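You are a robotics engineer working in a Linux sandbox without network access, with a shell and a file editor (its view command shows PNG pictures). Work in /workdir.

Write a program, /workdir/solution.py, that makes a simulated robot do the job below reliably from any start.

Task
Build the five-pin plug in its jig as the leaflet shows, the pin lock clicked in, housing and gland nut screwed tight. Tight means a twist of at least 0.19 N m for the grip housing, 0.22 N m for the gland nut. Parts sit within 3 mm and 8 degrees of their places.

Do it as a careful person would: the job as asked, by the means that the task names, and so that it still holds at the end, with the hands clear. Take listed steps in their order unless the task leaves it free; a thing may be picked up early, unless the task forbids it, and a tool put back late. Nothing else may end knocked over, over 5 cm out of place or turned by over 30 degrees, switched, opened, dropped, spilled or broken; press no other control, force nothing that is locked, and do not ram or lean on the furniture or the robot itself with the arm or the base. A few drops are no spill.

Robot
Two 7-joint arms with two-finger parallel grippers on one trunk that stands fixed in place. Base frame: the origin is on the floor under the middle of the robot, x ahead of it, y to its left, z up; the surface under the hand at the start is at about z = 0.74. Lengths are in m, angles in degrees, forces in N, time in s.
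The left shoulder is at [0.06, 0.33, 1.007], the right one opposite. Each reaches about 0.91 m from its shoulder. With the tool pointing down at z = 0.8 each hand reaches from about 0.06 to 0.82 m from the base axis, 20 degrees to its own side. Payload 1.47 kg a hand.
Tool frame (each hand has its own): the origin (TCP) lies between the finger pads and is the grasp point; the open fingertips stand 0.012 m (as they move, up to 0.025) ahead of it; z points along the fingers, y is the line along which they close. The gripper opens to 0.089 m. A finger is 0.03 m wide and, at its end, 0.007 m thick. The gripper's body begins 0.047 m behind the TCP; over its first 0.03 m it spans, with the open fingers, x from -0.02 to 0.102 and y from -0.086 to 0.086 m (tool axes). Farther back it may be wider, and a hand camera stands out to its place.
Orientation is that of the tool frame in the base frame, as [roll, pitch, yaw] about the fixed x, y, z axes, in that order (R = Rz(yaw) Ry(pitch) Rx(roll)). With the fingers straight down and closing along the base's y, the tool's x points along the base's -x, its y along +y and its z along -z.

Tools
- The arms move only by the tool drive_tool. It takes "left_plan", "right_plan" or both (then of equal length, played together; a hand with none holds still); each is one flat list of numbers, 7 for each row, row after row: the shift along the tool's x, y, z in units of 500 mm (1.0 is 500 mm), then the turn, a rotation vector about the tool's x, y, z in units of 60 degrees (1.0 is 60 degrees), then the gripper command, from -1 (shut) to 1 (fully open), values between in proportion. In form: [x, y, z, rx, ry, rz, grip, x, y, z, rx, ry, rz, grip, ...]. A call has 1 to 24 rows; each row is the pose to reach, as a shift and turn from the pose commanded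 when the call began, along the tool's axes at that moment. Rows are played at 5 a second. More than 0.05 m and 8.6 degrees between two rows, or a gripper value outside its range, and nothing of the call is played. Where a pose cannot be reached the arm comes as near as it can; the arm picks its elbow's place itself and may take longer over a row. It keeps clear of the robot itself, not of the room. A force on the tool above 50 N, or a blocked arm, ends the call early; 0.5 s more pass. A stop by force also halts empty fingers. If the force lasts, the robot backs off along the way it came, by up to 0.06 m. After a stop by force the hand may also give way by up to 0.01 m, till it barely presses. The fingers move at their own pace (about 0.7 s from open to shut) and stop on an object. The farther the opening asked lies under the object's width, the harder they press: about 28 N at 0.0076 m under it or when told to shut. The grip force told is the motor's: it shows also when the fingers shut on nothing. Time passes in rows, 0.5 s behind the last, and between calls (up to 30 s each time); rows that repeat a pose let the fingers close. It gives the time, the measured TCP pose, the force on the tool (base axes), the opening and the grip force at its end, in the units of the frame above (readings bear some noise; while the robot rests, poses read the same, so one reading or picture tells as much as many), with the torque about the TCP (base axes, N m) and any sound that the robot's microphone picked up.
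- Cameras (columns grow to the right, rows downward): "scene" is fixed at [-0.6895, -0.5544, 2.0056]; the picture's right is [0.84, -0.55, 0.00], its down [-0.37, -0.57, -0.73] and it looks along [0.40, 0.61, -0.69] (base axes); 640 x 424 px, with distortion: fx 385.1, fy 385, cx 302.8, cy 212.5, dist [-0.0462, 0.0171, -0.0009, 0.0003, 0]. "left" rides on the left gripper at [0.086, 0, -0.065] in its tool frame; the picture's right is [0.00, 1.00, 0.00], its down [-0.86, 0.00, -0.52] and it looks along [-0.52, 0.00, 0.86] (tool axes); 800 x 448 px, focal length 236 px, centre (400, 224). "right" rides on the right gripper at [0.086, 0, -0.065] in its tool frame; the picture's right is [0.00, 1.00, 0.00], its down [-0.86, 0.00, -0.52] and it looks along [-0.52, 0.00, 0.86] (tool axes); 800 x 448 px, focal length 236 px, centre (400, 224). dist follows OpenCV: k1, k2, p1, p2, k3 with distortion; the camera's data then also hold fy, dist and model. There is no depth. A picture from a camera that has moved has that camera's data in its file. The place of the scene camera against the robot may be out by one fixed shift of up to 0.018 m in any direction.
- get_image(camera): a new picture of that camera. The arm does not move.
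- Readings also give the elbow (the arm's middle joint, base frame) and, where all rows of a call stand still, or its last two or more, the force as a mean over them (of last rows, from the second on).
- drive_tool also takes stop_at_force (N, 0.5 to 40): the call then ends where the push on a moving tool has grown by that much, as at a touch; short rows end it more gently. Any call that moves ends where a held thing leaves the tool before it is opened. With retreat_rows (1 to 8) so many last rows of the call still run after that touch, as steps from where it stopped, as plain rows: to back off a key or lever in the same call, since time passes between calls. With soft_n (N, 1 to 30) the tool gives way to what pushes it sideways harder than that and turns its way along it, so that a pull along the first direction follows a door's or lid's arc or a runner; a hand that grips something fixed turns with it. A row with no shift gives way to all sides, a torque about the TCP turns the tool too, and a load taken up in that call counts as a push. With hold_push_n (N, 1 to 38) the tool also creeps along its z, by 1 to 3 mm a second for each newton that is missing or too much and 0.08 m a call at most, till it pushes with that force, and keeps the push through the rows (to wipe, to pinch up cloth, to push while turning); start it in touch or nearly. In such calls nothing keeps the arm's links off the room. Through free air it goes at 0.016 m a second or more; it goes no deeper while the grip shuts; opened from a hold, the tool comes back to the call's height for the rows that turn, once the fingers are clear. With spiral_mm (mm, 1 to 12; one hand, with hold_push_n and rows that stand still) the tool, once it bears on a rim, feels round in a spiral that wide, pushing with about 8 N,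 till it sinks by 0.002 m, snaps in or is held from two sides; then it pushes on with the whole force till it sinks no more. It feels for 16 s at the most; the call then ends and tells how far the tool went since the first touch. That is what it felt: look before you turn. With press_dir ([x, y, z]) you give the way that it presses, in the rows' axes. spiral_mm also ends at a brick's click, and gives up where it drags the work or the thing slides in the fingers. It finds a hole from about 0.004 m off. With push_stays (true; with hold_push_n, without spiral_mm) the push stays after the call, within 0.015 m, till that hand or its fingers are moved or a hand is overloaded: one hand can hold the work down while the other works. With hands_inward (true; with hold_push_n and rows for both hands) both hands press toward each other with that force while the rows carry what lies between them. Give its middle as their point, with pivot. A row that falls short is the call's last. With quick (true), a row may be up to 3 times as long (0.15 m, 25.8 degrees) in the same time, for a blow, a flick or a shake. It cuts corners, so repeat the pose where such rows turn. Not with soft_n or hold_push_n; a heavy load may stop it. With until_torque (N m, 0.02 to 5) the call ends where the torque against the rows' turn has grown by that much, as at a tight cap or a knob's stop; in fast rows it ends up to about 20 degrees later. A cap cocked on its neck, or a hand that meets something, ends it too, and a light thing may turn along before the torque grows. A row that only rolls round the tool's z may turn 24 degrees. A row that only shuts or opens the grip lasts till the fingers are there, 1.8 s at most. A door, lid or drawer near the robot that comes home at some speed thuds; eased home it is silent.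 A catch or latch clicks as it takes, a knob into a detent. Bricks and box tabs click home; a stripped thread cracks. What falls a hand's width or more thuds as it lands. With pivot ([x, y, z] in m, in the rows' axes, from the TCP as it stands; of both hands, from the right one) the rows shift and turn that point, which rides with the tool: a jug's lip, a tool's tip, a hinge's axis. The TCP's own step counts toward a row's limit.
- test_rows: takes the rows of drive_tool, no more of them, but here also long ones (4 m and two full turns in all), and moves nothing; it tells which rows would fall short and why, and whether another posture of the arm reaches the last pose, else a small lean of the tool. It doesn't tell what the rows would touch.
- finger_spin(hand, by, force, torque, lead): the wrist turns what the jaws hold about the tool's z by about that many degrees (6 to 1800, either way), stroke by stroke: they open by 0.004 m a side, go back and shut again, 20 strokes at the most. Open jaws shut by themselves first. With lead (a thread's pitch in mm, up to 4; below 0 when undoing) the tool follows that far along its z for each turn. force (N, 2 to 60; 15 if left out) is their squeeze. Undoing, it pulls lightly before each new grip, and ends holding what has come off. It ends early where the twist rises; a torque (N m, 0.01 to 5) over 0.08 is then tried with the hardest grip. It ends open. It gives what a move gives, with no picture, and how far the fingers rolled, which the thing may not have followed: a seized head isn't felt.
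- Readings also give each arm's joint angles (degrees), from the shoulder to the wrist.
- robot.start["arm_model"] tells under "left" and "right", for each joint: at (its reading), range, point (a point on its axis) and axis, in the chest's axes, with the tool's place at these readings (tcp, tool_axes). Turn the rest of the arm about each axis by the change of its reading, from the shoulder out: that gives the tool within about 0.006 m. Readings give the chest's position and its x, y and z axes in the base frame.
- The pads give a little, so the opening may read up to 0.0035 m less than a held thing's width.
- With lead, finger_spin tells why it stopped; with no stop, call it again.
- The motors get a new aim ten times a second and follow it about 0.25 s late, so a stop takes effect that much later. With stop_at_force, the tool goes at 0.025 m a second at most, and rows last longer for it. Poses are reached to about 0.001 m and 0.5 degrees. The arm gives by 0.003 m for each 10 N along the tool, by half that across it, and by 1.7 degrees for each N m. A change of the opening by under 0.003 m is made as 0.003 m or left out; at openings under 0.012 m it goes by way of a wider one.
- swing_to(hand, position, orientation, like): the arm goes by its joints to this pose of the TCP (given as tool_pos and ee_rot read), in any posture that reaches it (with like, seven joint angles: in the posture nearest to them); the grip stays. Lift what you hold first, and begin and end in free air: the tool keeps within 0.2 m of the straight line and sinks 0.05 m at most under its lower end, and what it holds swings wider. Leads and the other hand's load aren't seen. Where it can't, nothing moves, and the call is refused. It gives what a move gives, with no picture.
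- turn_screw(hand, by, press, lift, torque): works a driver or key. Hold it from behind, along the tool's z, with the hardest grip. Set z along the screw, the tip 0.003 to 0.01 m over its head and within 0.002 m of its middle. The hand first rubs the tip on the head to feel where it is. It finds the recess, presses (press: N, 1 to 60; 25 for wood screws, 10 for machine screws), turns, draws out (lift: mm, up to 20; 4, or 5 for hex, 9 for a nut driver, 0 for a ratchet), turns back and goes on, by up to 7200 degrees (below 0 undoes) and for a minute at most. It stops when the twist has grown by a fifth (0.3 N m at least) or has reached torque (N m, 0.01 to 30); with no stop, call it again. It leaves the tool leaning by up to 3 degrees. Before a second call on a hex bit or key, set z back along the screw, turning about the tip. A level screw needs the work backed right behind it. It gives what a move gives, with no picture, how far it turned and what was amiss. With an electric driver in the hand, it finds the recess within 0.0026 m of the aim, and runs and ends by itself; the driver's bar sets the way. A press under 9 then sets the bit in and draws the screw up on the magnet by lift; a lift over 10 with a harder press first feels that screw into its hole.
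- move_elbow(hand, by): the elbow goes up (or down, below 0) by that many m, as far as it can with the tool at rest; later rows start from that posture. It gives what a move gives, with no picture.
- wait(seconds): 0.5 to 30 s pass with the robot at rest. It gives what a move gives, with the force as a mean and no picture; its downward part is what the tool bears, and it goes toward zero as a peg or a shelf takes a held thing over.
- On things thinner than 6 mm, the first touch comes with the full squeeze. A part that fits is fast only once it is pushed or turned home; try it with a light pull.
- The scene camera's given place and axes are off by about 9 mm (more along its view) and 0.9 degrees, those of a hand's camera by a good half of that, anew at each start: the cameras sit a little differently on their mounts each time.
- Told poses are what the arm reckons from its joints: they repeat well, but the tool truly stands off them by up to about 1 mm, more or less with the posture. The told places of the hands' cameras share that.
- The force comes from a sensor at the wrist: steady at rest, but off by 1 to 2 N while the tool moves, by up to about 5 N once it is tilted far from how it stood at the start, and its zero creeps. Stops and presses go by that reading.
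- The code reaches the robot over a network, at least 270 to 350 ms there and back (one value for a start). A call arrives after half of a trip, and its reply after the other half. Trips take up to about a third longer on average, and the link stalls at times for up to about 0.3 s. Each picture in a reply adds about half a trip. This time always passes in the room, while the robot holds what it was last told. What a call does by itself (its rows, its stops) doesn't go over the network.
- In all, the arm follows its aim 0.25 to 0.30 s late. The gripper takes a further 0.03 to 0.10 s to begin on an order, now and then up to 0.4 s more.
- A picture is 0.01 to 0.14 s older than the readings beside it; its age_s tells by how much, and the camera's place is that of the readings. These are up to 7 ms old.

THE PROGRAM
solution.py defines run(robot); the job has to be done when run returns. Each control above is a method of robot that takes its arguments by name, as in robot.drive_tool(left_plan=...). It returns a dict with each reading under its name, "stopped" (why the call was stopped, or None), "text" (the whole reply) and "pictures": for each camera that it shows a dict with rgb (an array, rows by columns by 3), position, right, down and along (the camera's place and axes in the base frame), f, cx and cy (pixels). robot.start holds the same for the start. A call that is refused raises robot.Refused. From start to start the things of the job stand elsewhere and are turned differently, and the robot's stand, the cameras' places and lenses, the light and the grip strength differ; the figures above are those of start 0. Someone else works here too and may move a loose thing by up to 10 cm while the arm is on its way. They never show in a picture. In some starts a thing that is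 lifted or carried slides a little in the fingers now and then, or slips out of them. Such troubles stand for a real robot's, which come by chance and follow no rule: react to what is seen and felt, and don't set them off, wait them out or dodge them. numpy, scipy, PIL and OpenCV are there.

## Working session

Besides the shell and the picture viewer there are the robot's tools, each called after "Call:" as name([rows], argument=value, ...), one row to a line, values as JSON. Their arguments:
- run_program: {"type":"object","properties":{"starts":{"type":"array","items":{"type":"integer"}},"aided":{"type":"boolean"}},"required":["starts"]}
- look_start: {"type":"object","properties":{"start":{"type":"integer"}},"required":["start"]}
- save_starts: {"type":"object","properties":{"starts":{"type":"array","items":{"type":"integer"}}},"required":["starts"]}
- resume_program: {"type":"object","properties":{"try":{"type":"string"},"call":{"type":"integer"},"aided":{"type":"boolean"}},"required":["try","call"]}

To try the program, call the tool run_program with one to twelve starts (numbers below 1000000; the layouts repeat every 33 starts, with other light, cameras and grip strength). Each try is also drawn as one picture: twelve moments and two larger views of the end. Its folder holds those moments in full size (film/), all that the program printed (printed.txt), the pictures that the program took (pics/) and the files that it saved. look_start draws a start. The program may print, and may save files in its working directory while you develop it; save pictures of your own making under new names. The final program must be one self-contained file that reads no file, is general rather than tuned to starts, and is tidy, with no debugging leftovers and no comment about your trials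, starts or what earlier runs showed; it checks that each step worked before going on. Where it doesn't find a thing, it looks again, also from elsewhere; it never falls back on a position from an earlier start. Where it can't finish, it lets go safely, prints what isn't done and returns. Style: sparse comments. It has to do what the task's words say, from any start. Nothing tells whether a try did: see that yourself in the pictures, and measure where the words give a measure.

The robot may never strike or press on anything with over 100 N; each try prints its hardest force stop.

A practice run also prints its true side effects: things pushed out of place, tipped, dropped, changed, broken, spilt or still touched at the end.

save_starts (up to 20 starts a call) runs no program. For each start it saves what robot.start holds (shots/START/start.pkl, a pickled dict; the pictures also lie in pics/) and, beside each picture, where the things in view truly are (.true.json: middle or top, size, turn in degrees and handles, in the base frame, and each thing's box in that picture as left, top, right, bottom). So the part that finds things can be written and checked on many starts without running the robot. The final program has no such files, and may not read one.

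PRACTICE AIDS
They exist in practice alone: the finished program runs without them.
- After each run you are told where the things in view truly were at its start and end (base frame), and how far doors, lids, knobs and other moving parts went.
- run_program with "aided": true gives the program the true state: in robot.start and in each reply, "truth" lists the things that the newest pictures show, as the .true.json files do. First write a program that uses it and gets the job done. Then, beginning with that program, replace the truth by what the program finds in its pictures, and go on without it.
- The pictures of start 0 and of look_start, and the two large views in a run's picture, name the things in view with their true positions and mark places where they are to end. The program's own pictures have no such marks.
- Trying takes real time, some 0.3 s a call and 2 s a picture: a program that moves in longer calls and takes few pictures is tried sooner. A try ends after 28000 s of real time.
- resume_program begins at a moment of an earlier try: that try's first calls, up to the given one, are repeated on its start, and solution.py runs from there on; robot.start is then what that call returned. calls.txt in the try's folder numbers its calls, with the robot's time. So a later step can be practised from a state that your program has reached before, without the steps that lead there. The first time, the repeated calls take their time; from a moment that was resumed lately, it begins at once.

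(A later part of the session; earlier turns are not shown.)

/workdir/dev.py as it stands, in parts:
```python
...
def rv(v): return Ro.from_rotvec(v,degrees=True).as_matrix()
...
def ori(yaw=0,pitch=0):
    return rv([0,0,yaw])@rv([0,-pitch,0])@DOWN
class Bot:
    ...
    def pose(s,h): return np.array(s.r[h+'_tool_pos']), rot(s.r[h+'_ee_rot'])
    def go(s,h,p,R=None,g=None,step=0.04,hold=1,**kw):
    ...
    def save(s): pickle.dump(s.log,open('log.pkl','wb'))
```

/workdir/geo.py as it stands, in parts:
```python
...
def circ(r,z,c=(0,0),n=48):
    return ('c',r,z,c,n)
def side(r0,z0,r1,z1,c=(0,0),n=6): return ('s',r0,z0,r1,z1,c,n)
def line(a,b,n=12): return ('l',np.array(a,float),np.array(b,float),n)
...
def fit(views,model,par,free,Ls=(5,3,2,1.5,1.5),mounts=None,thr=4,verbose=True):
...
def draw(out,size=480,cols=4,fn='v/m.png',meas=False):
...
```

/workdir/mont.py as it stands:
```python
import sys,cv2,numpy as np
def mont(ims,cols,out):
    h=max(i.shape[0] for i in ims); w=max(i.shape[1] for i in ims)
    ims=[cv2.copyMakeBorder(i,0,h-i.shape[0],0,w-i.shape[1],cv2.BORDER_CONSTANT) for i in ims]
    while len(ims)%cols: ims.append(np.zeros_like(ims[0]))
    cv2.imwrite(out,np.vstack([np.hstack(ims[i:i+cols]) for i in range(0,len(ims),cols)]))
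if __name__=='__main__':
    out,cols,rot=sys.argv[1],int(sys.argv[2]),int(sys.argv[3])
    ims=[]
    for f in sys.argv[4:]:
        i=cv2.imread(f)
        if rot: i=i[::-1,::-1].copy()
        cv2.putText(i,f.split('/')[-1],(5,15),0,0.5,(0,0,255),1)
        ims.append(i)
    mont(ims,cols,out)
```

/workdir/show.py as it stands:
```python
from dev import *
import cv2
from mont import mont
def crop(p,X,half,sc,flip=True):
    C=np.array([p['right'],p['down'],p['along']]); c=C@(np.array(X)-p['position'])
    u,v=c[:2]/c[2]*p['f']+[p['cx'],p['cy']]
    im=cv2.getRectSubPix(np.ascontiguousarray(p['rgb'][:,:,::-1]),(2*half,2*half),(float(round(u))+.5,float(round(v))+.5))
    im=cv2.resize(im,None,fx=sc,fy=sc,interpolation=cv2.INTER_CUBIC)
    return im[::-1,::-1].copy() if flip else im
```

View /workdir/v/m.png

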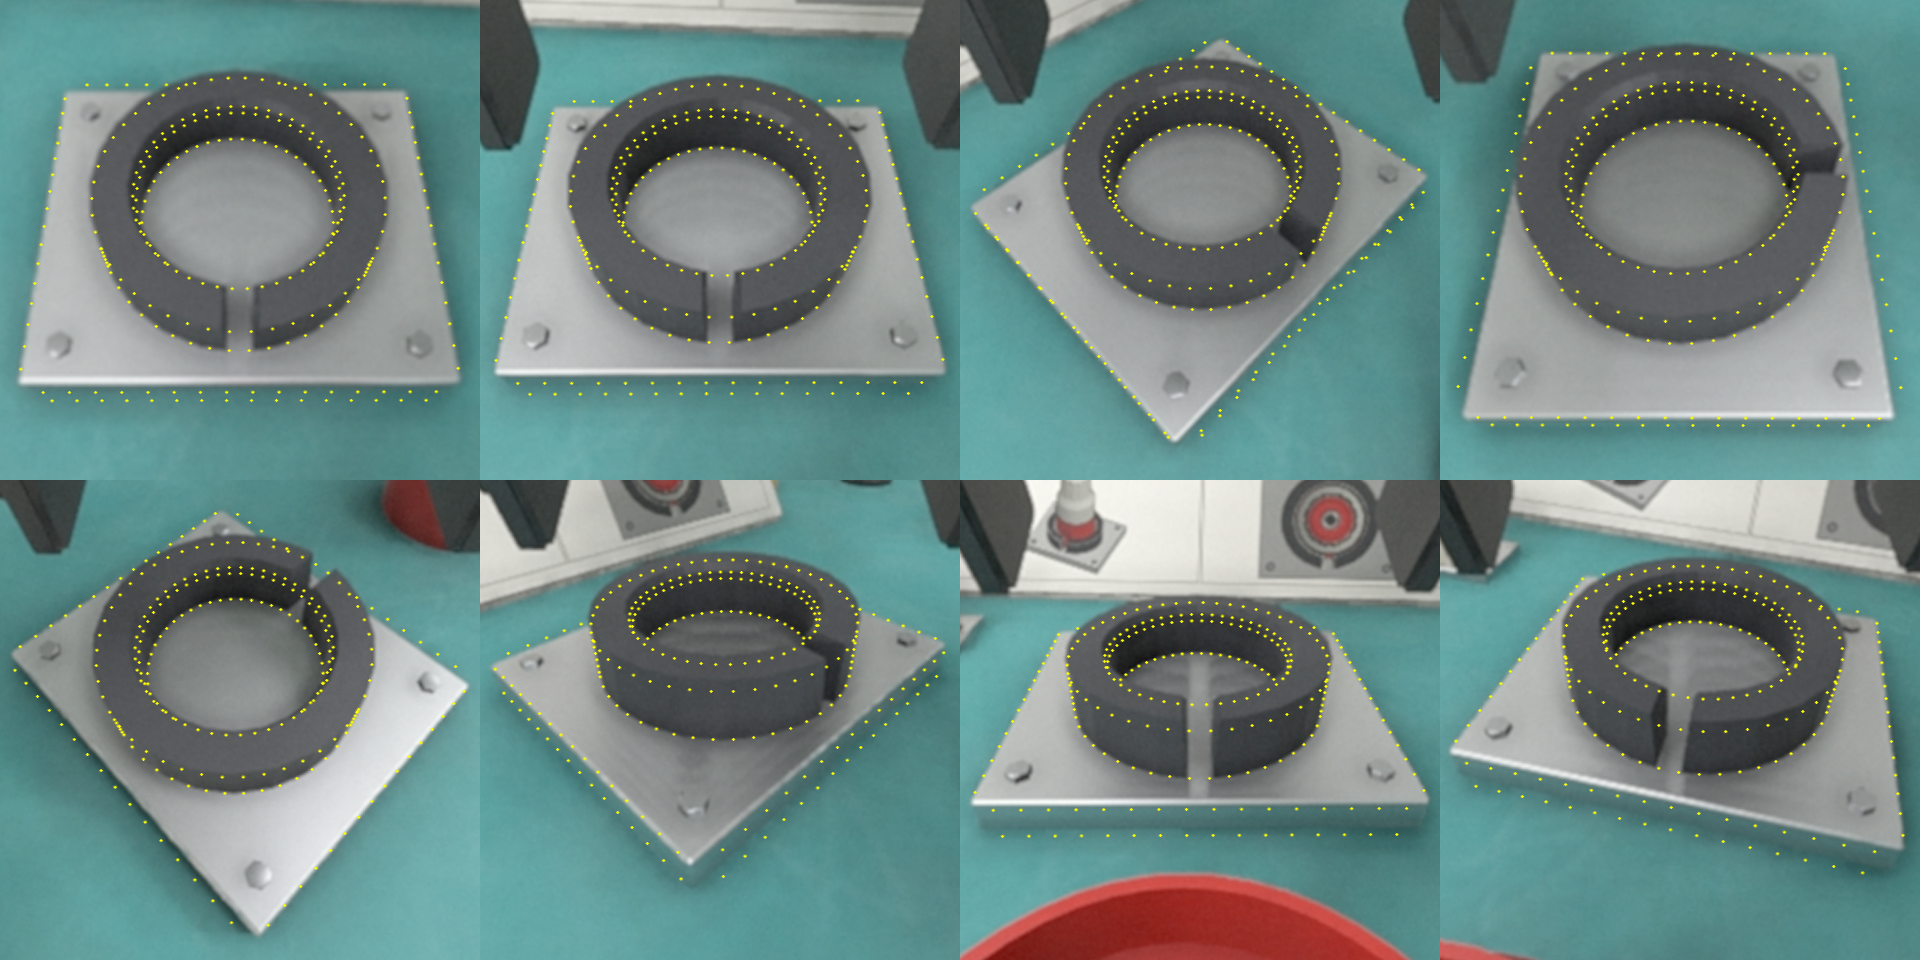

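```bash
cd /workdir; cat > /tmp/j.py <<'E'
import sys; sys.path.insert(0,'/workdir')
from geo import *
L=pickle.load(open('runs/004_start0/log.pkl','rb'))
def jig(q,v):
    a,b,h=q['a'],q['b'],q['h']; ro,ri,H,rc,zc=q['ro'],q['ri'],q['H'],q['rc'],q['zc']
    cs=[(a,b),(-a,b),(-a,-b),(a,-b)]
    pr=[line((*cs[i],h),(*cs[i-1],h),16) for i in range(4)]
    pr+=[circ(ro,H),circ(ro,h),circ(ri,h),circ(rc,H),side(ro,h,ro,H)]
    so=[((0,0),[(ri,h),(ro,h),(ro,H),(rc,H),(ri,zc)]),lambda Q:(abs(Q[...,0])<a)&(abs(Q[...,1])<b)&(Q[...,2]<h)]
    return pr,so,rv([0,0,q['yaw']]),np.array([q['x'],q['y'],q['z']])
q=dict(a=55,b=65,h=12,ro=45,ri=32,H=31,rc=35,zc=27,x=630,y=100,z=740,yaw=0,lm0=4.45,lm1=3.67,lm2=-3.0,lm3=-.195,lm4=.01,lm5=-.06)
V=L[1:10]
q,out=fit(V,jig,q,'a b h ro ri H rc x y yaw'.split(),Ls=(3,2))
q,out=fit(V,jig,q,'a b h ro ri H rc x y yaw lm0 lm1 lm2 lm3 lm4 lm5'.split(),Ls=(2,1.5,1.5))
m={k:v for k,v in q.items() if k.startswith('lm')}
o1=out[:2]
def shell(q,v):
    R,h1,rt,H,ri,hf,pc,rh,rg=[q[k] for k in 'R h1 rt H ri hf pc rh rg'.split()]
    pr=[circ(R,0),circ(R,h1),side(R,0,R,h1,n=12),circ(rt,H),circ(ri,H),circ(ri,hf)]
    for k in range(5):
        a=k*2*np.pi/5
        pr+=[circ(rh if k else q['rhe'],hf-q['dc'],(pc*np.cos(a),pc*np.sin(a)),16)]
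    pr+=[circ(rg,hf,(pc,0),20),circ(q['rg2'],hf,(pc,0),20)]
    so=[((0,0),[(0,0),(R,0),(R,h1),(rt,h1),(rt,H),(ri,H),(ri,hf),(25,hf),(25,hf-4),(0,hf-4)])]
    return pr,so,rv([0,0,q['yaw']-90]),np.array([q['x'],q['y'],q['z']])
q=dict(R=31.5,h1=52,rt=27,H=68,ri=24.5,hf=58,pc=15.5,rh=3,rhe=4,dc=1.5,rg=8.5,rg2=6.3,x=484.5,y=103,z=740,yaw=-165,**m)
V=L[10:18]
q,out=fit(V,shell,q,'x y yaw'.split(),Ls=(5,4))
q,out=fit(V,shell,q,'x y yaw R h1 rt H ri hf pc rh rhe dc rg rg2'.split(),Ls=(3,2,2,1.5))
draw(o1+out[:6])
E
time python3 /tmp/j.py
```

```text
{'a': 55.1, 'b': 64.68, 'h': 11.06, 'ro': 45.58, 'ri': 32.44, 'H': 33.24, 'rc': 33.87, 'x': 630.06, 'y': 99.33, 'yaw': -0.03} med 0.232 1710
{'a': 54.79, 'b': 64.49, 'h': 10.82, 'ro': 45.34, 'ri': 32.33, 'H': 33.1, 'rc': 33.69, 'x': 629.89, 'y': 99.14, 'yaw': -0.11, 'lm0': 3.65, 'lm1': 3.52, 'lm2': -2.57, 'lm3': -0.37, 'lm4': 0.05, 'lm5': -0.11} med 0.184 1699
{'x': 486.02, 'y': 103.41, 'yaw': -164.77} med 1.017 2141
{'x': 486.24, 'y': 103.01, 'yaw': -164.87, 'R': 31.19, 'h1': 49.49, 'rt': 25.97, 'H': 67.34, 'ri': 24.04, 'hf': 57.55, 'pc': 15.02, 'rh': 2.91, 'rhe': 3.91, 'dc': 1.83, 'rg': 7.94, 'rg2': 5.27} med 0.34 2031
real	0m4.876s
user	0m8.135s
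sys	0m0.180s
```

View /workdir/v/m.png

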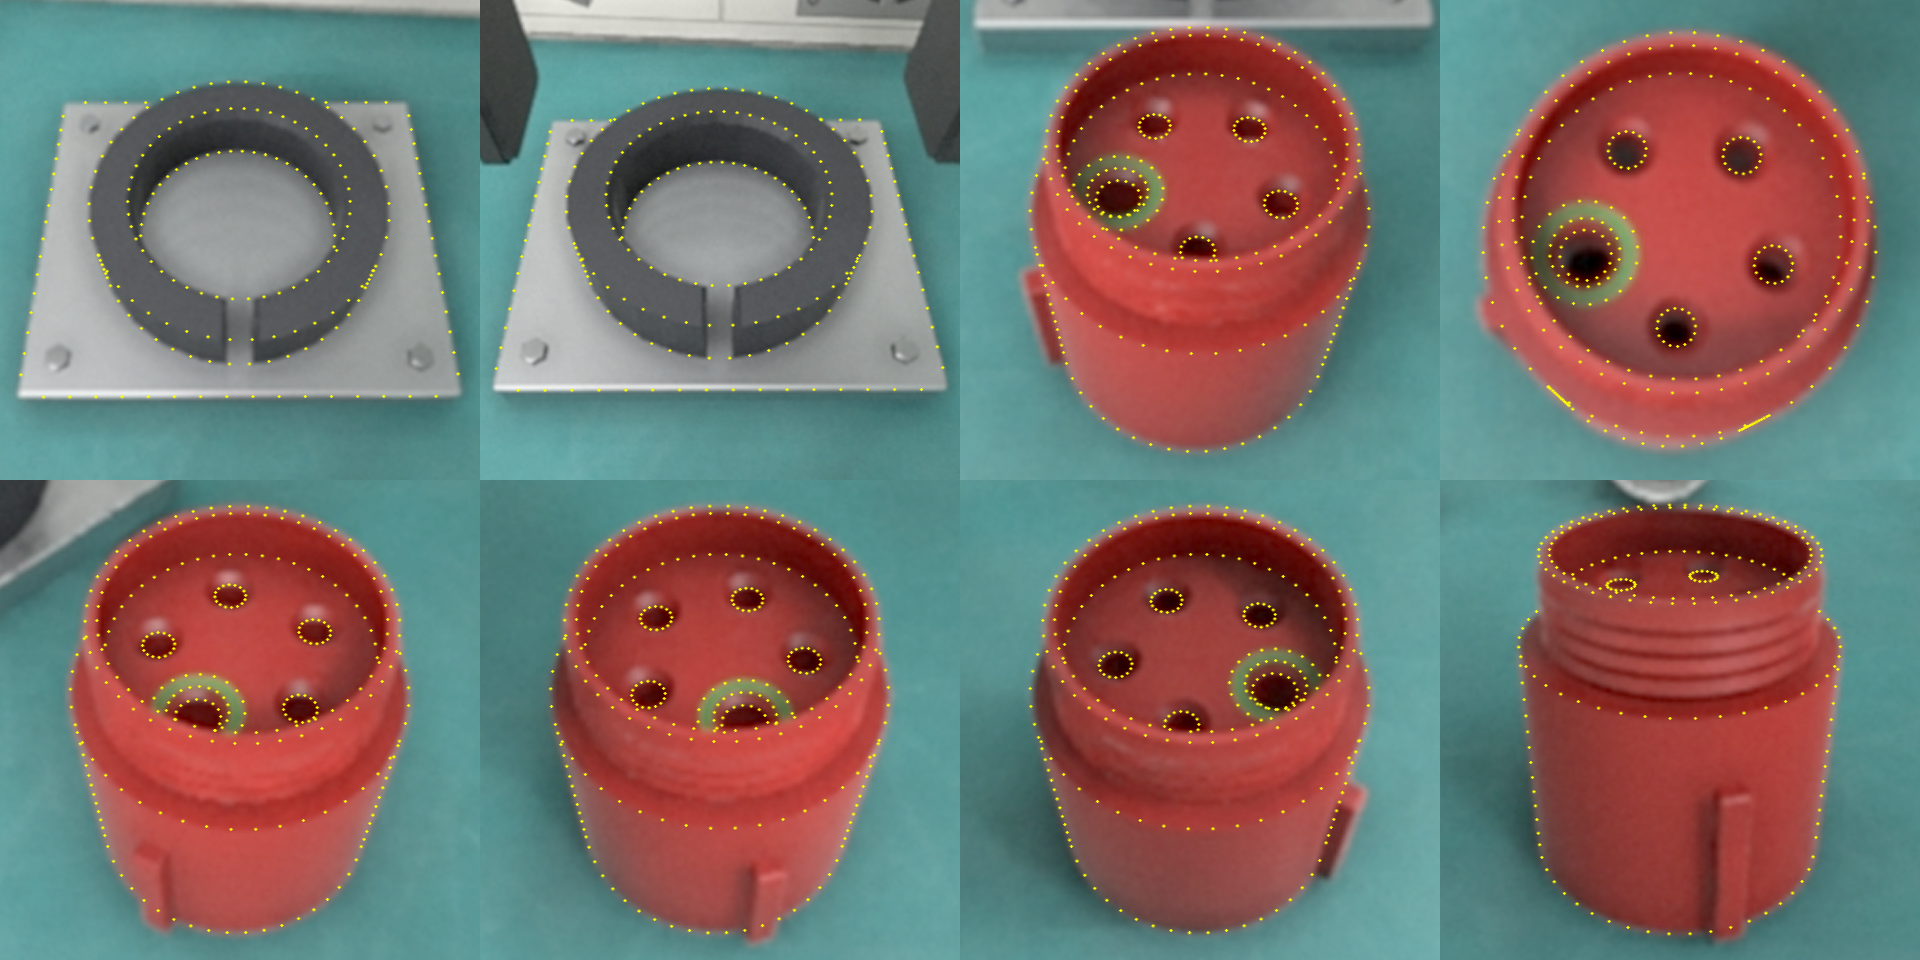

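```bash
cd /workdir; cat > /tmp/p.py <<'E'
import sys; sys.path.insert(0,'/workdir')
from geo import *
L=pickle.load(open('runs/004_start0/log.pkl','rb'))
m={'lm0': 3.65, 'lm1': 3.52, 'lm2': -2.57, 'lm3': -0.37, 'lm4': 0.05, 'lm5': -0.11}
def pins(q,v):
    pr=[];so=[]
    for k in range(5):
        e='e' if k==2 else ''
        rs,rc,rb,z1,z2,H,ri=[q[x+e] for x in 'rs rc rb z1 z2 H ri'.split()]; c=np.array([0,(k-2)*q['d']])
        pr+=[side(rs,q['hb'],rs,z1,c),circ(rc,z1,c,16),circ(rc,z2,c,16),side(rb,z2,rb,H-1,c),circ(rb,H-1,c,16),circ(ri,H,c,16),circ(q['rk'+e],q['hb'],c,16)]
        so+=[(c,[(0,0),(rs,0),(rs,z1),(rc,z1),(rc,z2),(rb,z2),(rb,H-1),(rb-1,H),(0,H)])]
    a,b,h=q['a'],q['b'],q['hb']
    cs=[(a,b),(-a,b),(-a,-b),(a,-b)]
    pr+=[line((*cs[i],h),(*cs[i-1],h),16) for i in range(4)]
    return pr,so,rv([0,0,q['yaw']]),np.array([q['x'],q['y'],q['z']])
q=dict(rs=2.5,rc=6,rb=4.3,z1=55,z2=58,H=80,ri=2.5,rse=3.5,rce=7,rbe=5.5,z1e=60,z2e=63,He=85,rie=3.5,rk=3.5,rke=4.5,hb=34,a=12,b=80,d=30,x=700,y=309.3,z=740,yaw=0,**m)
V=L[18:25]
q,out=fit(V,pins,q,'x y hb a b'.split(),Ls=(5,3))
q,out=fit(V,pins,q,[k for k in q if k[:2]!='lm' and k!='z'],Ls=(3,2,1.5))
draw(out[1:5],size=700,cols=2)
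E
time python3 /tmp/p.py
```

```text
{'x': 700.02, 'y': 309.23, 'hb': 35.17, 'a': 14.15, 'b': 77.91} med 0.706 3178
{'rs': 2.67, 'rc': 6.09, 'rb': 4.78, 'z1': 55.26, 'z2': 57.65, 'H': 78.96, 'ri': 2.68, 'rse': 3.64, 'rce': 7.41, 'rbe': 6.07, 'z1e': 60.39, 'z2e': 62.77, 'He': 83.91, 'rie': 3.98, 'rk': 4.09, 'rke': 5.16, 'hb': 35.31, 'a': 14.24, 'b': 77.81, 'd': 29.85, 'x': 700.18, 'y': 309.23, 'yaw': -0.05} med 0.271 3056
real	0m7.373s
user	0m9.317s
sys	0m0.144s
```

View /workdir/v/m.png

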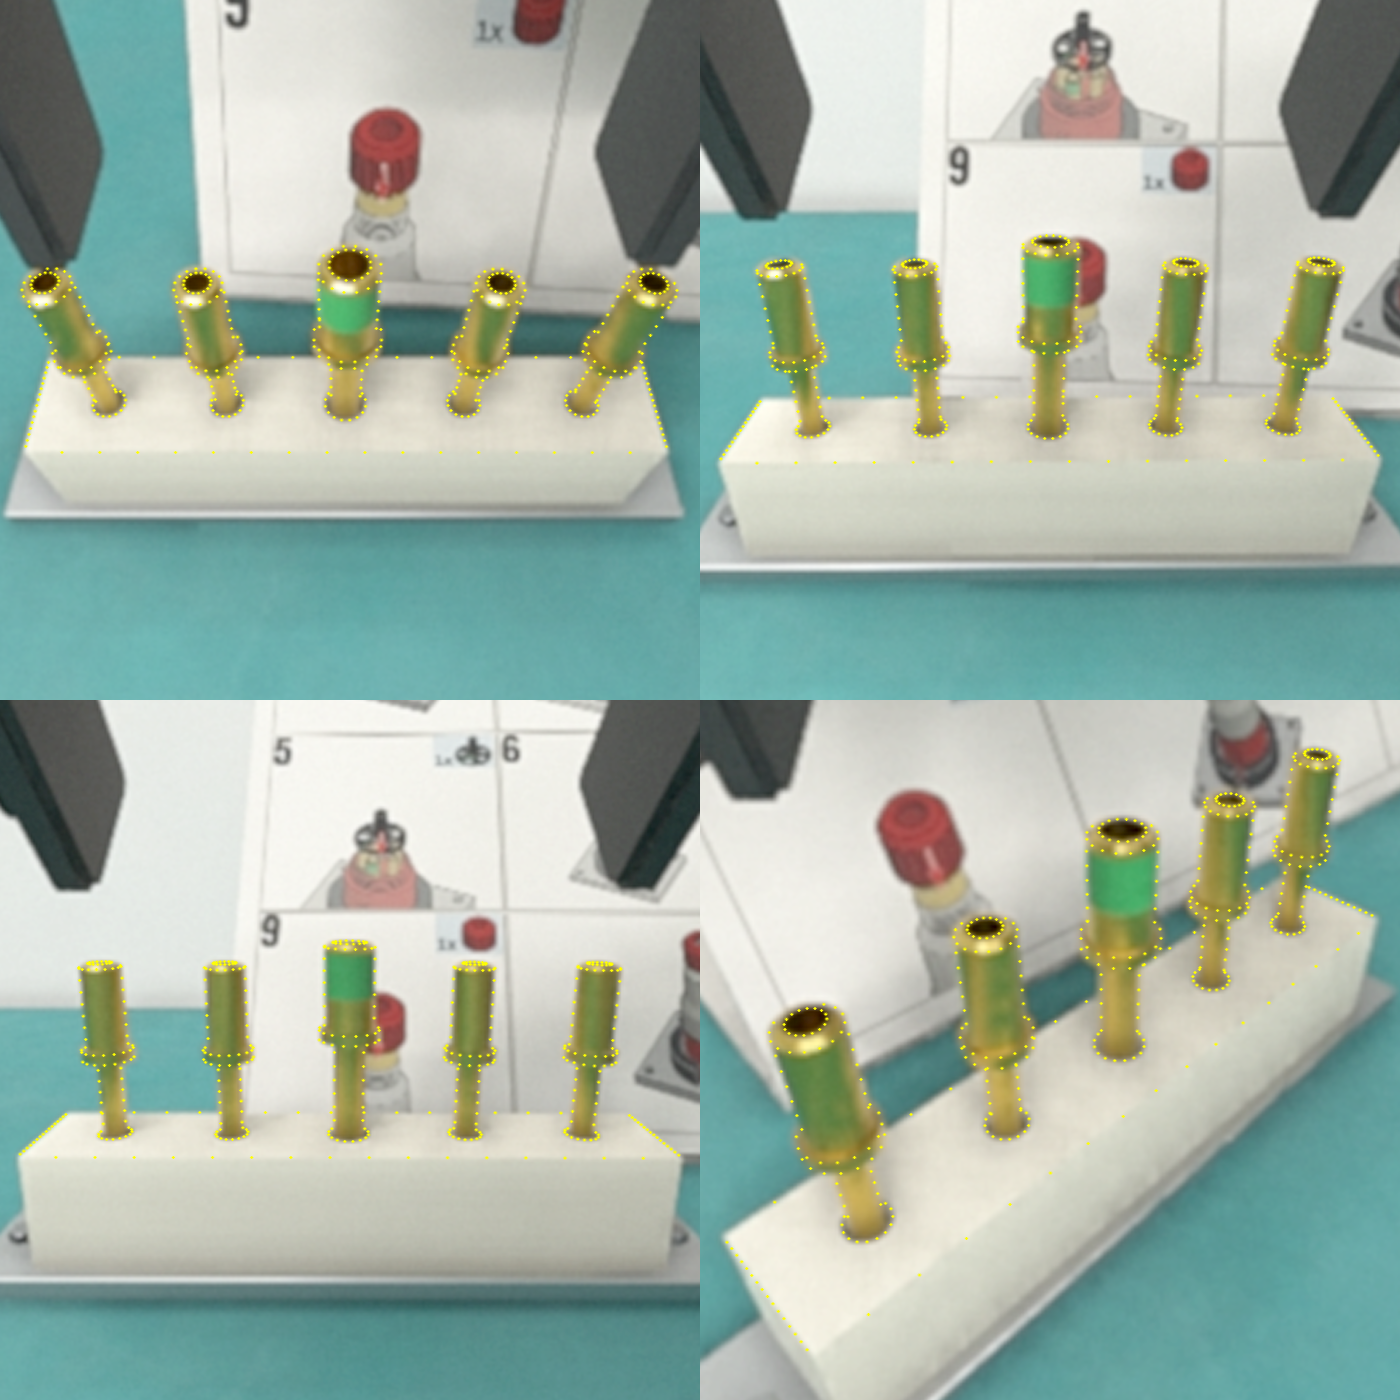

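```bash
cd /workdir; cat > /tmp/h.py <<'E'
import sys; sys.path.insert(0,'/workdir')
from geo import *
L=pickle.load(open('runs/004_start0/log.pkl','rb'))
def model(q,v):
    t=v['tag']
    if t=='housing':
        pro=[(q['r0'],0),(q['r1'],q['z1']),(q['r2'],q['z2']),(q['r3'],q['z3']),(q['r4'],q['z4']),(q['r4'],105)]
        pr=[circ(q['r0'],0),circ(q['ri'],0),circ(q['r4']-.7,105),circ(q['rn'],105)]+[side(*a,*b) for a,b in zip(pro,pro[1:])]
        so=[((0,0),pro+[(q['rn'],105),(q['rn'],85),(20,40),(q['ri'],25),(q['ri'],0)])]
        R=rv([0,0,q['hyaw']])@rv([0,q['tilt'],0])
        return pr,so,R,np.array([q['hx'],q['hy'],q['hz']])-R[:,2]*52.5
    if t=='seal':
        r,h,ri=q['sr'],q['sh'],q['sri']
        return [circ(r,0),circ(r,h),circ(ri,h),side(r,0,r,h)],[((0,0),[(ri,0),(r,0),(r,h),(ri,h)])],np.eye(3),np.array([q['sx'],q['sy'],740])
    if t=='ring':
        r,h,ri=q['cr'],q['ch'],q['cri']
        return [circ(r,0),circ(r,h),circ(ri,h),circ(ri,0),side(r,0,r,h)],[((0,0),[(ri,0),(r,0),(r,h),(ri,h)])],np.eye(3),np.array([q['cx'],q['cy'],740])
    if t=='nut':
        r,h,ri,r2,h1=q['nr'],q['nh'],q['nri'],q['nr2'],q['nh1']
        return [circ(r,0),circ(r2,h),circ(r,h1),circ(ri,h),side(r,0,r,h1),side(r,h1,r2,h)],[((0,0),[(ri,0),(r,0),(r,h1),(r2,h),(ri,h)])],np.eye(3),np.array([q['nx'],q['ny'],740])
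    if t=='lock':
        r,h,rs,H,pc=q['lr'],q['lh'],q['lrs'],q['lH'],q['pc']
        pr=[circ(r,0),circ(r,h),circ(rs,H),side(rs,h,rs,H)]+[circ(q['lo'],h,(pc*np.cos(a),pc*np.sin(a)),16) for a in np.arange(1,5)*2*np.pi/5]+[circ(q['lg'],h,(pc,0),20),circ(q['lg2'],h,(pc,0),20)]
        return pr,[((0,0),[(0,0),(r,0),(r,h),(rs,h),(rs,H),(0,H)])],rv([0,0,q['lyaw']-90]),np.array([q['lx'],q['ly'],740])
q=dict(r0=30.5,r1=30.5,z1=30,r2=23.5,z2=42,r3=21,z3=80,r4=16,z4=87,ri=27,rn=12.5,hyaw=-85,tilt=99,hx=496,hy=-200,hz=766,
 sr=12,sh=21,sri=6,sx=571,sy=-288,cr=15.5,ch=14,cri=12.5,cx=811,cy=-118,nr=21,nh=32,nri=8.5,nr2=15.5,nh1=25,nx=626,ny=-130,
 lr=24,lh=4,lrs=6,lH=39,pc=15,lo=5.5,lg=8.5,lg2=7,lx=758,ly=-209,lyaw=-27,rm0=3,rm1=-2,rm2=2,rm3=.3,rm4=.3,rm5=0)
V=L[25:46]
ms=[f'rm{i}' for i in range(6)]
q,out=fit(V,model,q,ms+'hx hy sx sy cx cy nx ny lx ly lyaw hyaw'.split(),Ls=(8,6,4,3))
q,out=fit(V,model,q,[k for k in q if k not in('nh',)],Ls=(3,2,2,1.5))
draw([out[i] for i in (1,3,5,7,9,13,16,19)])
E
time python3 /tmp/h.py
```

```text
{'rm0': 0.99, 'rm1': 2.19, 'rm2': 0.86, 'rm3': 0.16, 'rm4': 1.17, 'rm5': -0.11, 'hx': 494.66, 'hy': -202.26, 'sx': 569.04, 'sy': -289.13, 'cx': 810.71, 'cy': -120.31, 'nx': 626.22, 'ny': -131.12, 'lx': 758.04, 'ly': -210.72, 'lyaw': -27.22, 'hyaw': -85.97} med 0.571 2963
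{'r0': 30.61, 'r1': 30.68, 'z1': 29.95, 'r2': 25.14, 'z2': 42.08, 'r3': 22.68, 'z3': 77.91, 'r4': 16.37, 'z4': 85.37, 'ri': 27.72, 'rn': 12.73, 'hyaw': -86.11, 'tilt': 99.49, 'hx': 494.68, 'hy': -202.11, 'hz': 765.83, 'sr': 11.98, 'sh': 19.96, 'sri': 6.34, 'sx': 569.33, 'sy': -289.38, 'cr': 15.65, 'ch': 14.04, 'cri': 12.28, 'cx': 810.75, 'cy': -120.36, 'nr': 20.71, 'nri': 9.25, 'nr2': 16.99, 'nh1': 26.45, 'nx': 625.5, 'ny': -131.68, 'lr': 23.69, 'lh': 5.01, 'lrs': 6.02, 'lH': 38.54, 'pc': 15.22, 'lo': 5.18, 'lg': 8.59, 'lg2': 6.61, 'lx': 757.51, 'ly': -210.7, 'lyaw': -27.18, 'rm0': 1.4, 'rm1': 2.42, 'rm2': 0.79, 'rm3': 0.29, 'rm4': 1.21, 'rm5': -0.36} med 0.194 2957
real	0m28.292s
user	0m35.448s
sys	0m0.252s
```

View /workdir/v/m.png

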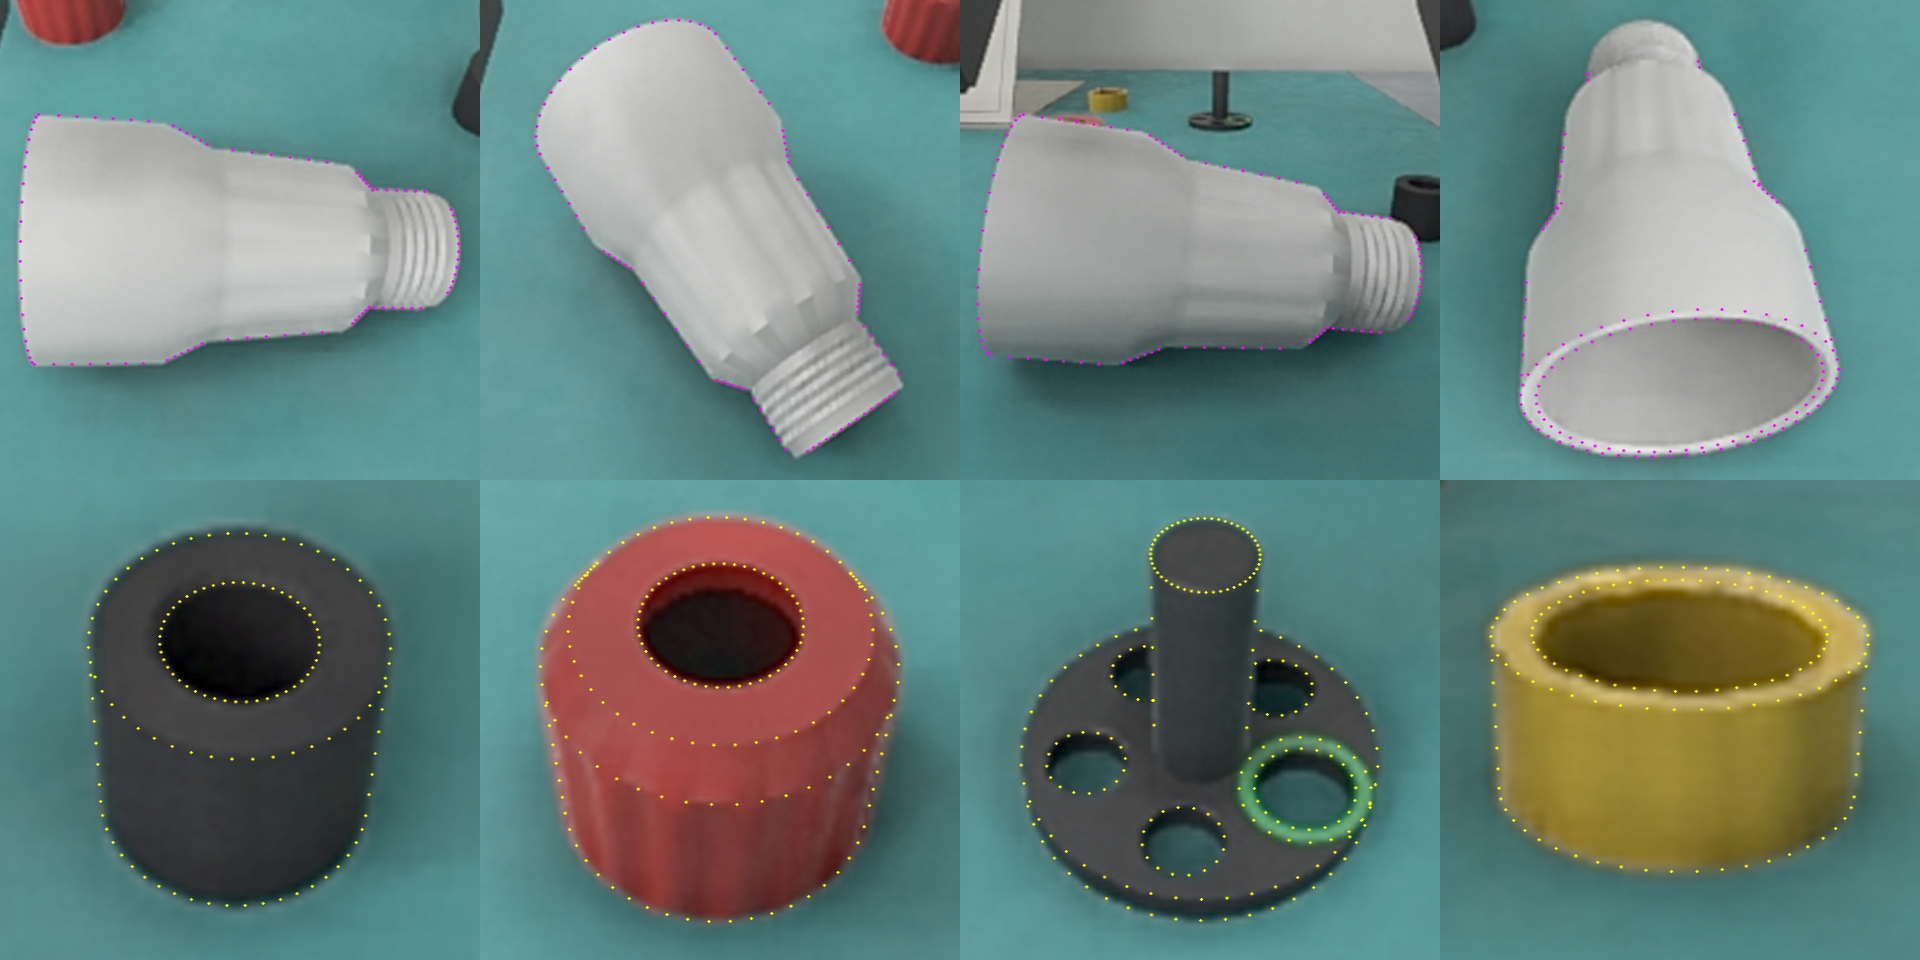

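```bash
cd /workdir; cat >> dev.py <<'E'
def brief(r,h):
    extra=[l for l in r['text'].split('\n') if not l.startswith(('left_','right_','chest','time','left joints','right joints'))]
    print(f"   t{r['time']} {h[0]} p{r[h+'_tool_pos']} e{r[h+'_ee_rot']} F{r[h+'_force']} M{r[h+'_moment']} w{r[h+'_width']} g{r[h+'_grip_force']} q{[round(x) for x in r[h+'_joint angles']]}",*extra)
def G(w): return float(np.clip(w/0.0887*2-1,-1,1))
def grip(b,h,w,n=2):
    b.g[h]=G(w); b.r=b.robot.drive_tool(**{h+'_plan':[0,0,0,0,0,0,b.g[h]]*n}); brief(b.r,h)
def tr(b,h,*names):
    t=b.robot.get_image(camera=h); 
    pic=dict(t['pictures'][h]); pic.update(tag='tr',hand=h,tool=b.pose(h),width=b.r[h+'_width'],q=b.r[h+'_joint angles'],truth=t.get('truth')); b.log.append(pic)
    for x in t['truth']:
        if any(n in x['name'] for n in names): print('   TRUE',{k:v for k,v in x.items() if k not in('box','size')})
def down(b,h,z,f=5,step=0.004):
    p=b.pose(h)[0]; p[2]=z
    import io,contextlib
    with contextlib.redirect_stdout(io.StringIO()): b.go(h,p,step=step,stop_at_force=f)
    brief(b.r,h)
def up(b,h,z):
    p=b.pose(h)[0]; p[2]=z; b.go(h,p)
E
cat > solution.py <<'E'
import sys; sys.path.insert(0,'/workdir')
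from dev import *
def run(robot):
    b=Bot(robot); h='left'
    b.go('right',[0.45,-0.3,1.0],ori(-30))
    b.go(h,[0.5,0.2,1.0],ori(-120))
    b.go(h,[0.4858,0.1027,0.86],ori(-120)); b.go(h,[0.4858,0.1027,0.793],ori(-120),step=0.015)
    grip(b,h,0.05); up(b,h,0.86); tr(b,h,'shell')
    J=np.array([0.630,0.0993,0])
    b.go(h,J+[0,0,0.86],ori(-45)); b.go(h,J+[0,0,0.835],ori(-45)); tr(b,h,'shell')
    down(b,h,0.795,6); tr(b,h,'shell')
    grip(b,h,0.0887); up(b,h,0.92); tr(b,h,'shell')
    for k,y in enumerate((0.31,0.25,0.28,0.34,0.37)):
        top=0.825 if k==0 else 0.82
        R=ori(-20)
        b.go(h,[0.7,y-0.0007,0.92],R,g=G(0.022)); b.go(h,[0.7,y-0.0007,0.86],R); b.go(h,[0.7,y-0.0007,top+0.024-0.011],R,step=0.01)
        grip(b,h,0.0); b.go(h,[0.7,y-0.0007,0.88],R,step=0.01); up(b,h,0.93)
        a=np.pi+k*2*np.pi/5; H=J+0.015*np.array([np.cos(a),np.sin(a),0])
        b.go(h,H+[0,0,0.93],R); b.go(h,H+[0,0,0.908],R); 
        if k<2: tr(b,h,'pin')
        down(b,h,0.84 if k==0 else 0.858,4)
        grip(b,h,0.018); up(b,h,0.88); tr(b,h,'pin'); up(b,h,0.93)
    b.go(h,[0.5,0.1,0.95],ori(-90),g=G(0.01))
    b.go('right',[0.5,-0.05,0.93],ori(0,0))
    b.save()
E
```

```text
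(no output)
```

Call:
run_program(starts=[0], aided=true)

```text
start 0: the program ran to its end; ended at 146 s after 84 calls; force stops 0; side effects: none; picture: runs/005_start0/film.png
truly, at the start (base frame, m): front shell middle [0.486, 0.105, 0.774], turned -165.0 degrees; brass pin middle [0.7, 0.37, 0.783], turned -90.0 degrees; brass pin middle [0.7, 0.34, 0.783], turned -90.0 degrees; green-banded earth pin middle [0.7, 0.31, 0.785], turned -90.0 degrees; brass pin middle [0.7, 0.28, 0.783], turned -90.0 degrees; brass pin middle [0.7, 0.25, 0.783], turned -90.0 degrees; cord seal middle [0.571, -0.288, 0.75], turned -40.0 degrees; clamp ring middle [0.811, -0.118, 0.747], turned -174.0 degrees; pin lock middle [0.758, -0.209, 0.76], turned -27.0 degrees; grip housing middle [0.496, -0.2, 0.766], turned -85.0 degrees; gland nut middle [0.626, -0.13, 0.756], turned -93.0 degrees
truly, at the end (base frame, m): front shell middle [0.628, 0.099, 0.786], turned -90.0 degrees; brass pin middle [0.625, 0.114, 0.797], turned -104.0 degrees; brass pin middle [0.642, 0.108, 0.797], turned -104.0 degrees; green-banded earth pin middle [0.615, 0.099, 0.795], turned -92.0 degrees; brass pin middle [0.642, 0.09, 0.797], turned -103.0 degrees; brass pin middle [0.625, 0.085, 0.797], turned -105.0 degrees; cord seal middle [0.571, -0.288, 0.75], turned -40.0 degrees; clamp ring middle [0.811, -0.118, 0.747], turned -174.0 degrees; pin lock middle [0.758, -0.209, 0.76], turned -27.0 degrees; grip housing middle [0.496, -0.2, 0.766], turned -85.0 degrees; gland nut middle [0.626, -0.13, 0.756], turned -93.0 degrees; leaflet middle [0.848, 0.141, 0.873], turned -94.0 degrees
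 pin', 'centre': [0.625, 0.085, 0.797], 'yaw': -105.0, 'tilt': 0, 'foot_top_z': [0.76, 0.834]}
   TRUE {'name': 'pin lock', 'centre': [0.758, -0.209, 0.76], 'yaw': -27.0, 'tilt': 0, 'foot_top_z': [0.74, 0.779]}
   t101.8 l p[0.7, 0.3393, 0.8332] e[-179.9, 0.2, 160.0] F[0.1, -0.1, 0.3] M[0.03, 0.02, -0.01] w0.0101 g27.8 q[17, 44, -25, 80, 20, 60, 148]
   t112.8 l p[0.642, 0.1088, 0.858] e[-179.9, 0.3, 160.1] F[-0.1, -0.2, 0.1] M[0.03, -0.02, 0.0] w0.0101 g28.0 q[38, 38, -23, 86, 16, 60, 171]
   t114.2 l p[0.6424, 0.109, 0.8594] e[-179.9, 0.4, 160.1] F[0.6, 0.9, 2.7] M[-0.01, 0.05, -0.01] w0.0184 g0.1 q[38, 37, -23, 86, 16, 60, 171]
   TRUE {'name': 'brass pin', 'centre': [0.7, 0.37, 0.783], 'yaw': -90.0, 'tilt': 0, 'foot_top_z': [0.746, 0.82]}
   TRUE {'name': 'brass pin', 'centre': [0.642, 0.109, 0.797], 'yaw': -103.0, 'tilt': 0, 'foot_top_z': [0.76, 0.834]}
   TRUE {'name': 'green-banded earth pin', 'centre': [0.615, 0.1, 0.795], 'yaw': -92.0, 'tilt': 0, 'foot_top_z': [0.755, 0.834]}
   TRUE {'name': 'brass pin', 'centre': [0.642, 0.091, 0.797], 'yaw': -103.0, 'tilt': 0, 'foot_top_z': [0.76, 0.834]}
   TRUE {'name': 'brass pin', 'centre': [0.625, 0.086, 0.797], 'yaw': -105.0, 'tilt': 0, 'foot_top_z': [0.76, 0.834]}
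   TRUE {'name': 'pin lock', 'centre': [0.758, -0.209, 0.76], 'yaw': -27.0, 'tilt': 0, 'foot_top_z': [0.74, 0.779]}
   t124.9 l p[0.7005, 0.3694, 0.8336] e[180.0, -0.1, 160.0] F[0.1, -0.1, 1.3] M[0.04, -0.06, 0.0] w0.0101 g28.2 q[15, 44, -26, 79, 20, 61, 146]
   t136.0 l p[0.6255, 0.114, 0.8586] e[179.8, -0.1, 160.0] F[0.1, -0.3, 0.1] M[0.06, 0.01, 0.0] w0.0101 g27.9 q[39, 34, -23, 90, 15, 58, 172]
   t137.5 l p[0.6256, 0.1144, 0.8591] e[179.8, -0.1, 160.0] F[0.6, 0.2, 2.5] M[0.05, -0.01, -0.01] w0.0184 g0.0 q[39, 34, -23, 90, 15, 58, 172]
   TRUE {'name': 'brass pin', 'centre': [0.625, 0.114, 0.797], 'yaw': -104.0, 'tilt': 0, 'foot_top_z': [0.76, 0.834]}
   TRUE {'name': 'brass pin', 'centre': [0.642, 0.108, 0.797], 'yaw': -104.0, 'tilt': 0, 'foot_top_z': [0.76, 0.834]}
   TRUE {'name': 'green-banded earth pin', 'centre': [0.615, 0.099, 0.795], 'yaw': -92.0, 'tilt': 0, 'foot_top_z': [0.755, 0.834]}
   TRUE {'name': 'brass pin', 'centre': [0.642, 0.09, 0.797], 'yaw': -103.0, 'tilt': 0, 'foot_top_z': [0.76, 0.834]}
   TRUE {'name': 'brass pin', 'centre': [0.625, 0.085, 0.797], 'yaw': -105.0, 'tilt': 0, 'foot_top_z': [0.76, 0.834]}
   TRUE {'name': 'pin lock', 'centre': [0.758, -0.209, 0.76], 'yaw': -27.0, 'tilt': 0, 'foot_top_z': [0.74, 0.779]}
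```

```bash
cd /workdir; grep -v TRUE runs/005_start0/printed.txt | head -24| cut -c1-330;  grep "shell" runs/005_start0/printed.txt; python3 - <<'E'
from show import *
L=pickle.load(open('runs/005_start0/log.pkl','rb'))
ims=[cv2.resize(L[i]['rgb'][::-1,::-1,::-1][60:340,260:540],None,fx=1.7,fy=1.7,interpolation=cv2.INTER_CUBIC) for i in (1,2,3,4,5,6,7,10)]
mont(ims,4,'v/m.png')
E
```

```text
   t11.6 l p[0.4861, 0.1032, 0.7933] e[-179.7, -0.1, 60.1] F[0.5, -0.8, 0.6] M[0.08, 0.02, 0.0] w0.0628 g28.3 q[-5, 22, 34, 125, -19, 39, 102]
   t21.3 l p[0.6303, 0.0993, 0.8051] e[-179.8, -0.1, 134.7] F[-0.4, -0.4, 0.6] M[0.04, -0.04, -0.01] w0.0628 g27.5 q[8, 40, 17, 90, -14, 53, 165] stopped in row 10 (left hand): the force on the tool changed by as much as was asked; the commanded pose now lies on the row's line, as far along as the tool got
   t23.4 l p[0.6303, 0.0993, 0.8051] e[-179.8, -0.1, 134.7] F[-0.1, -0.1, 0.0] M[0.02, -0.01, -0.01] w0.0887 g0.0 q[8, 40, 17, 90, -14, 53, 165]
   t32.5 l p[0.6993, 0.309, 0.8381] e[179.9, 0.2, 160.1] F[-0.1, -0.4, 0.2] M[0.04, 0.0, 0.0] w0.0121 g28.1 q[-5, 41, 10, 81, -8, 59, 166]
   t44.6 l p[0.6149, 0.0993, 0.8472] e[-180.0, 0.2, 160.3] F[0.2, -0.2, 0.2] M[0.03, 0.02, -0.01] w0.0121 g27.8 q[40, 34, -22, 93, 14, 56, 174] stopped in row 18 (left hand): the force on the tool changed by as much as was asked; the commanded pose now lies on the row's line, as far along as the tool got
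   t46.1 l p[0.615, 0.0992, 0.8472] e[-180.0, 0.2, 160.3] F[0.3, 0.0, 0.3] M[0.0, 0.05, -0.01] w0.018 g0.1 q[40, 34, -22, 93, 14, 56, 174]
   t56.2 l p[0.7004, 0.2492, 0.8332] e[-179.7, -0.3, 160.2] F[0.1, 0.1, 0.2] M[-0.01, 0.02, -0.02] w0.0101 g27.6 q[23, 45, -23, 78, 18, 62, 158]
   t67.3 l p[0.6257, 0.0846, 0.8587] e[179.7, -0.1, 160.3] F[0.1, -0.1, 1.2] M[0.02, 0.01, -0.01] w0.0101 g28.1 q[42, 37, -24, 87, 16, 60, 175]
   t68.8 l p[0.6256, 0.0845, 0.8589] e[179.7, -0.1, 160.3] F[0.0, 0.0, 0.7] M[-0.02, 0.02, -0.01] w0.0187 g0.1 q[42, 37, -24, 87, 16, 60, 175]
   t78.9 l p[0.7005, 0.2793, 0.8323] e[179.8, -0.1, 159.9] F[-0.1, -0.1, 0.0] M[0.02, -0.01, -0.01] w0.0101 g27.4 q[22, 44, -25, 79, 20, 61, 154]
   t89.7 l p[0.6428, 0.0907, 0.8586] e[-179.9, -0.2, 160.0] F[-0.3, 0.0, 2.4] M[0.03, 0.05, -0.02] w0.0101 g27.8 q[39, 40, -23, 82, 16, 62, 173]
   t91.2 l p[0.6431, 0.091, 0.8588] e[-179.9, -0.3, 160.0] F[-0.1, 0.4, 3.1] M[0.01, 0.01, -0.02] w0.0184 g0.1 q[39, 40, -23, 82, 16, 62, 173]
   t101.8 l p[0.7, 0.3393, 0.8332] e[-179.9, 0.2, 160.0] F[0.1, -0.1, 0.3] M[0.03, 0.02, -0.01] w0.0101 g27.8 q[17, 44, -25, 80, 20, 60, 148]
   t112.8 l p[0.642, 0.1088, 0.858] e[-179.9, 0.3, 160.1] F[-0.1, -0.2, 0.1] M[0.03, -0.02, 0.0] w0.0101 g28.0 q[38, 38, -23, 86, 16, 60, 171]
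   t114.2 l p[0.6424, 0.109, 0.8594] e[-179.9, 0.4, 160.1] F[0.6, 0.9, 2.7] M[-0.01, 0.05, -0.01] w0.0184 g0.1 q[38, 37, -23, 86, 16, 60, 171]
   t124.9 l p[0.7005, 0.3694, 0.8336] e[180.0, -0.1, 160.0] F[0.1, -0.1, 1.3] M[0.04, -0.06, 0.0] w0.0101 g28.2 q[15, 44, -26, 79, 20, 61, 146]
   t136.0 l p[0.6255, 0.114, 0.8586] e[179.8, -0.1, 160.0] F[0.1, -0.3, 0.1] M[0.06, 0.01, 0.0] w0.0101 g27.9 q[39, 34, -23, 90, 15, 58, 172]
   t137.5 l p[0.6256, 0.1144, 0.8591] e[179.8, -0.1, 160.0] F[0.6, 0.2, 2.5] M[0.05, -0.01, -0.01] w0.0184 g0.0 q[39, 34, -23, 90, 15, 58, 172]
   TRUE {'name': 'front shell', 'centre': [0.485, 0.105, 0.84], 'yaw': -165.0, 'tilt': 0, 'foot_top_z': [0.806, 0.874]}
   TRUE {'name': 'front shell', 'centre': [0.627, 0.1, 0.816], 'yaw': -90.0, 'tilt': 0, 'foot_top_z': [0.781, 0.85]}
   TRUE {'name': 'front shell', 'centre': [0.628, 0.1, 0.786], 'yaw': -90.0, 'tilt': 0, 'foot_top_z': [0.752, 0.82]}
   TRUE {'name': 'front shell', 'centre': [0.628, 0.1, 0.786], 'yaw': -90.0, 'tilt': 0, 'foot_top_z': [0.752, 0.82]}
```

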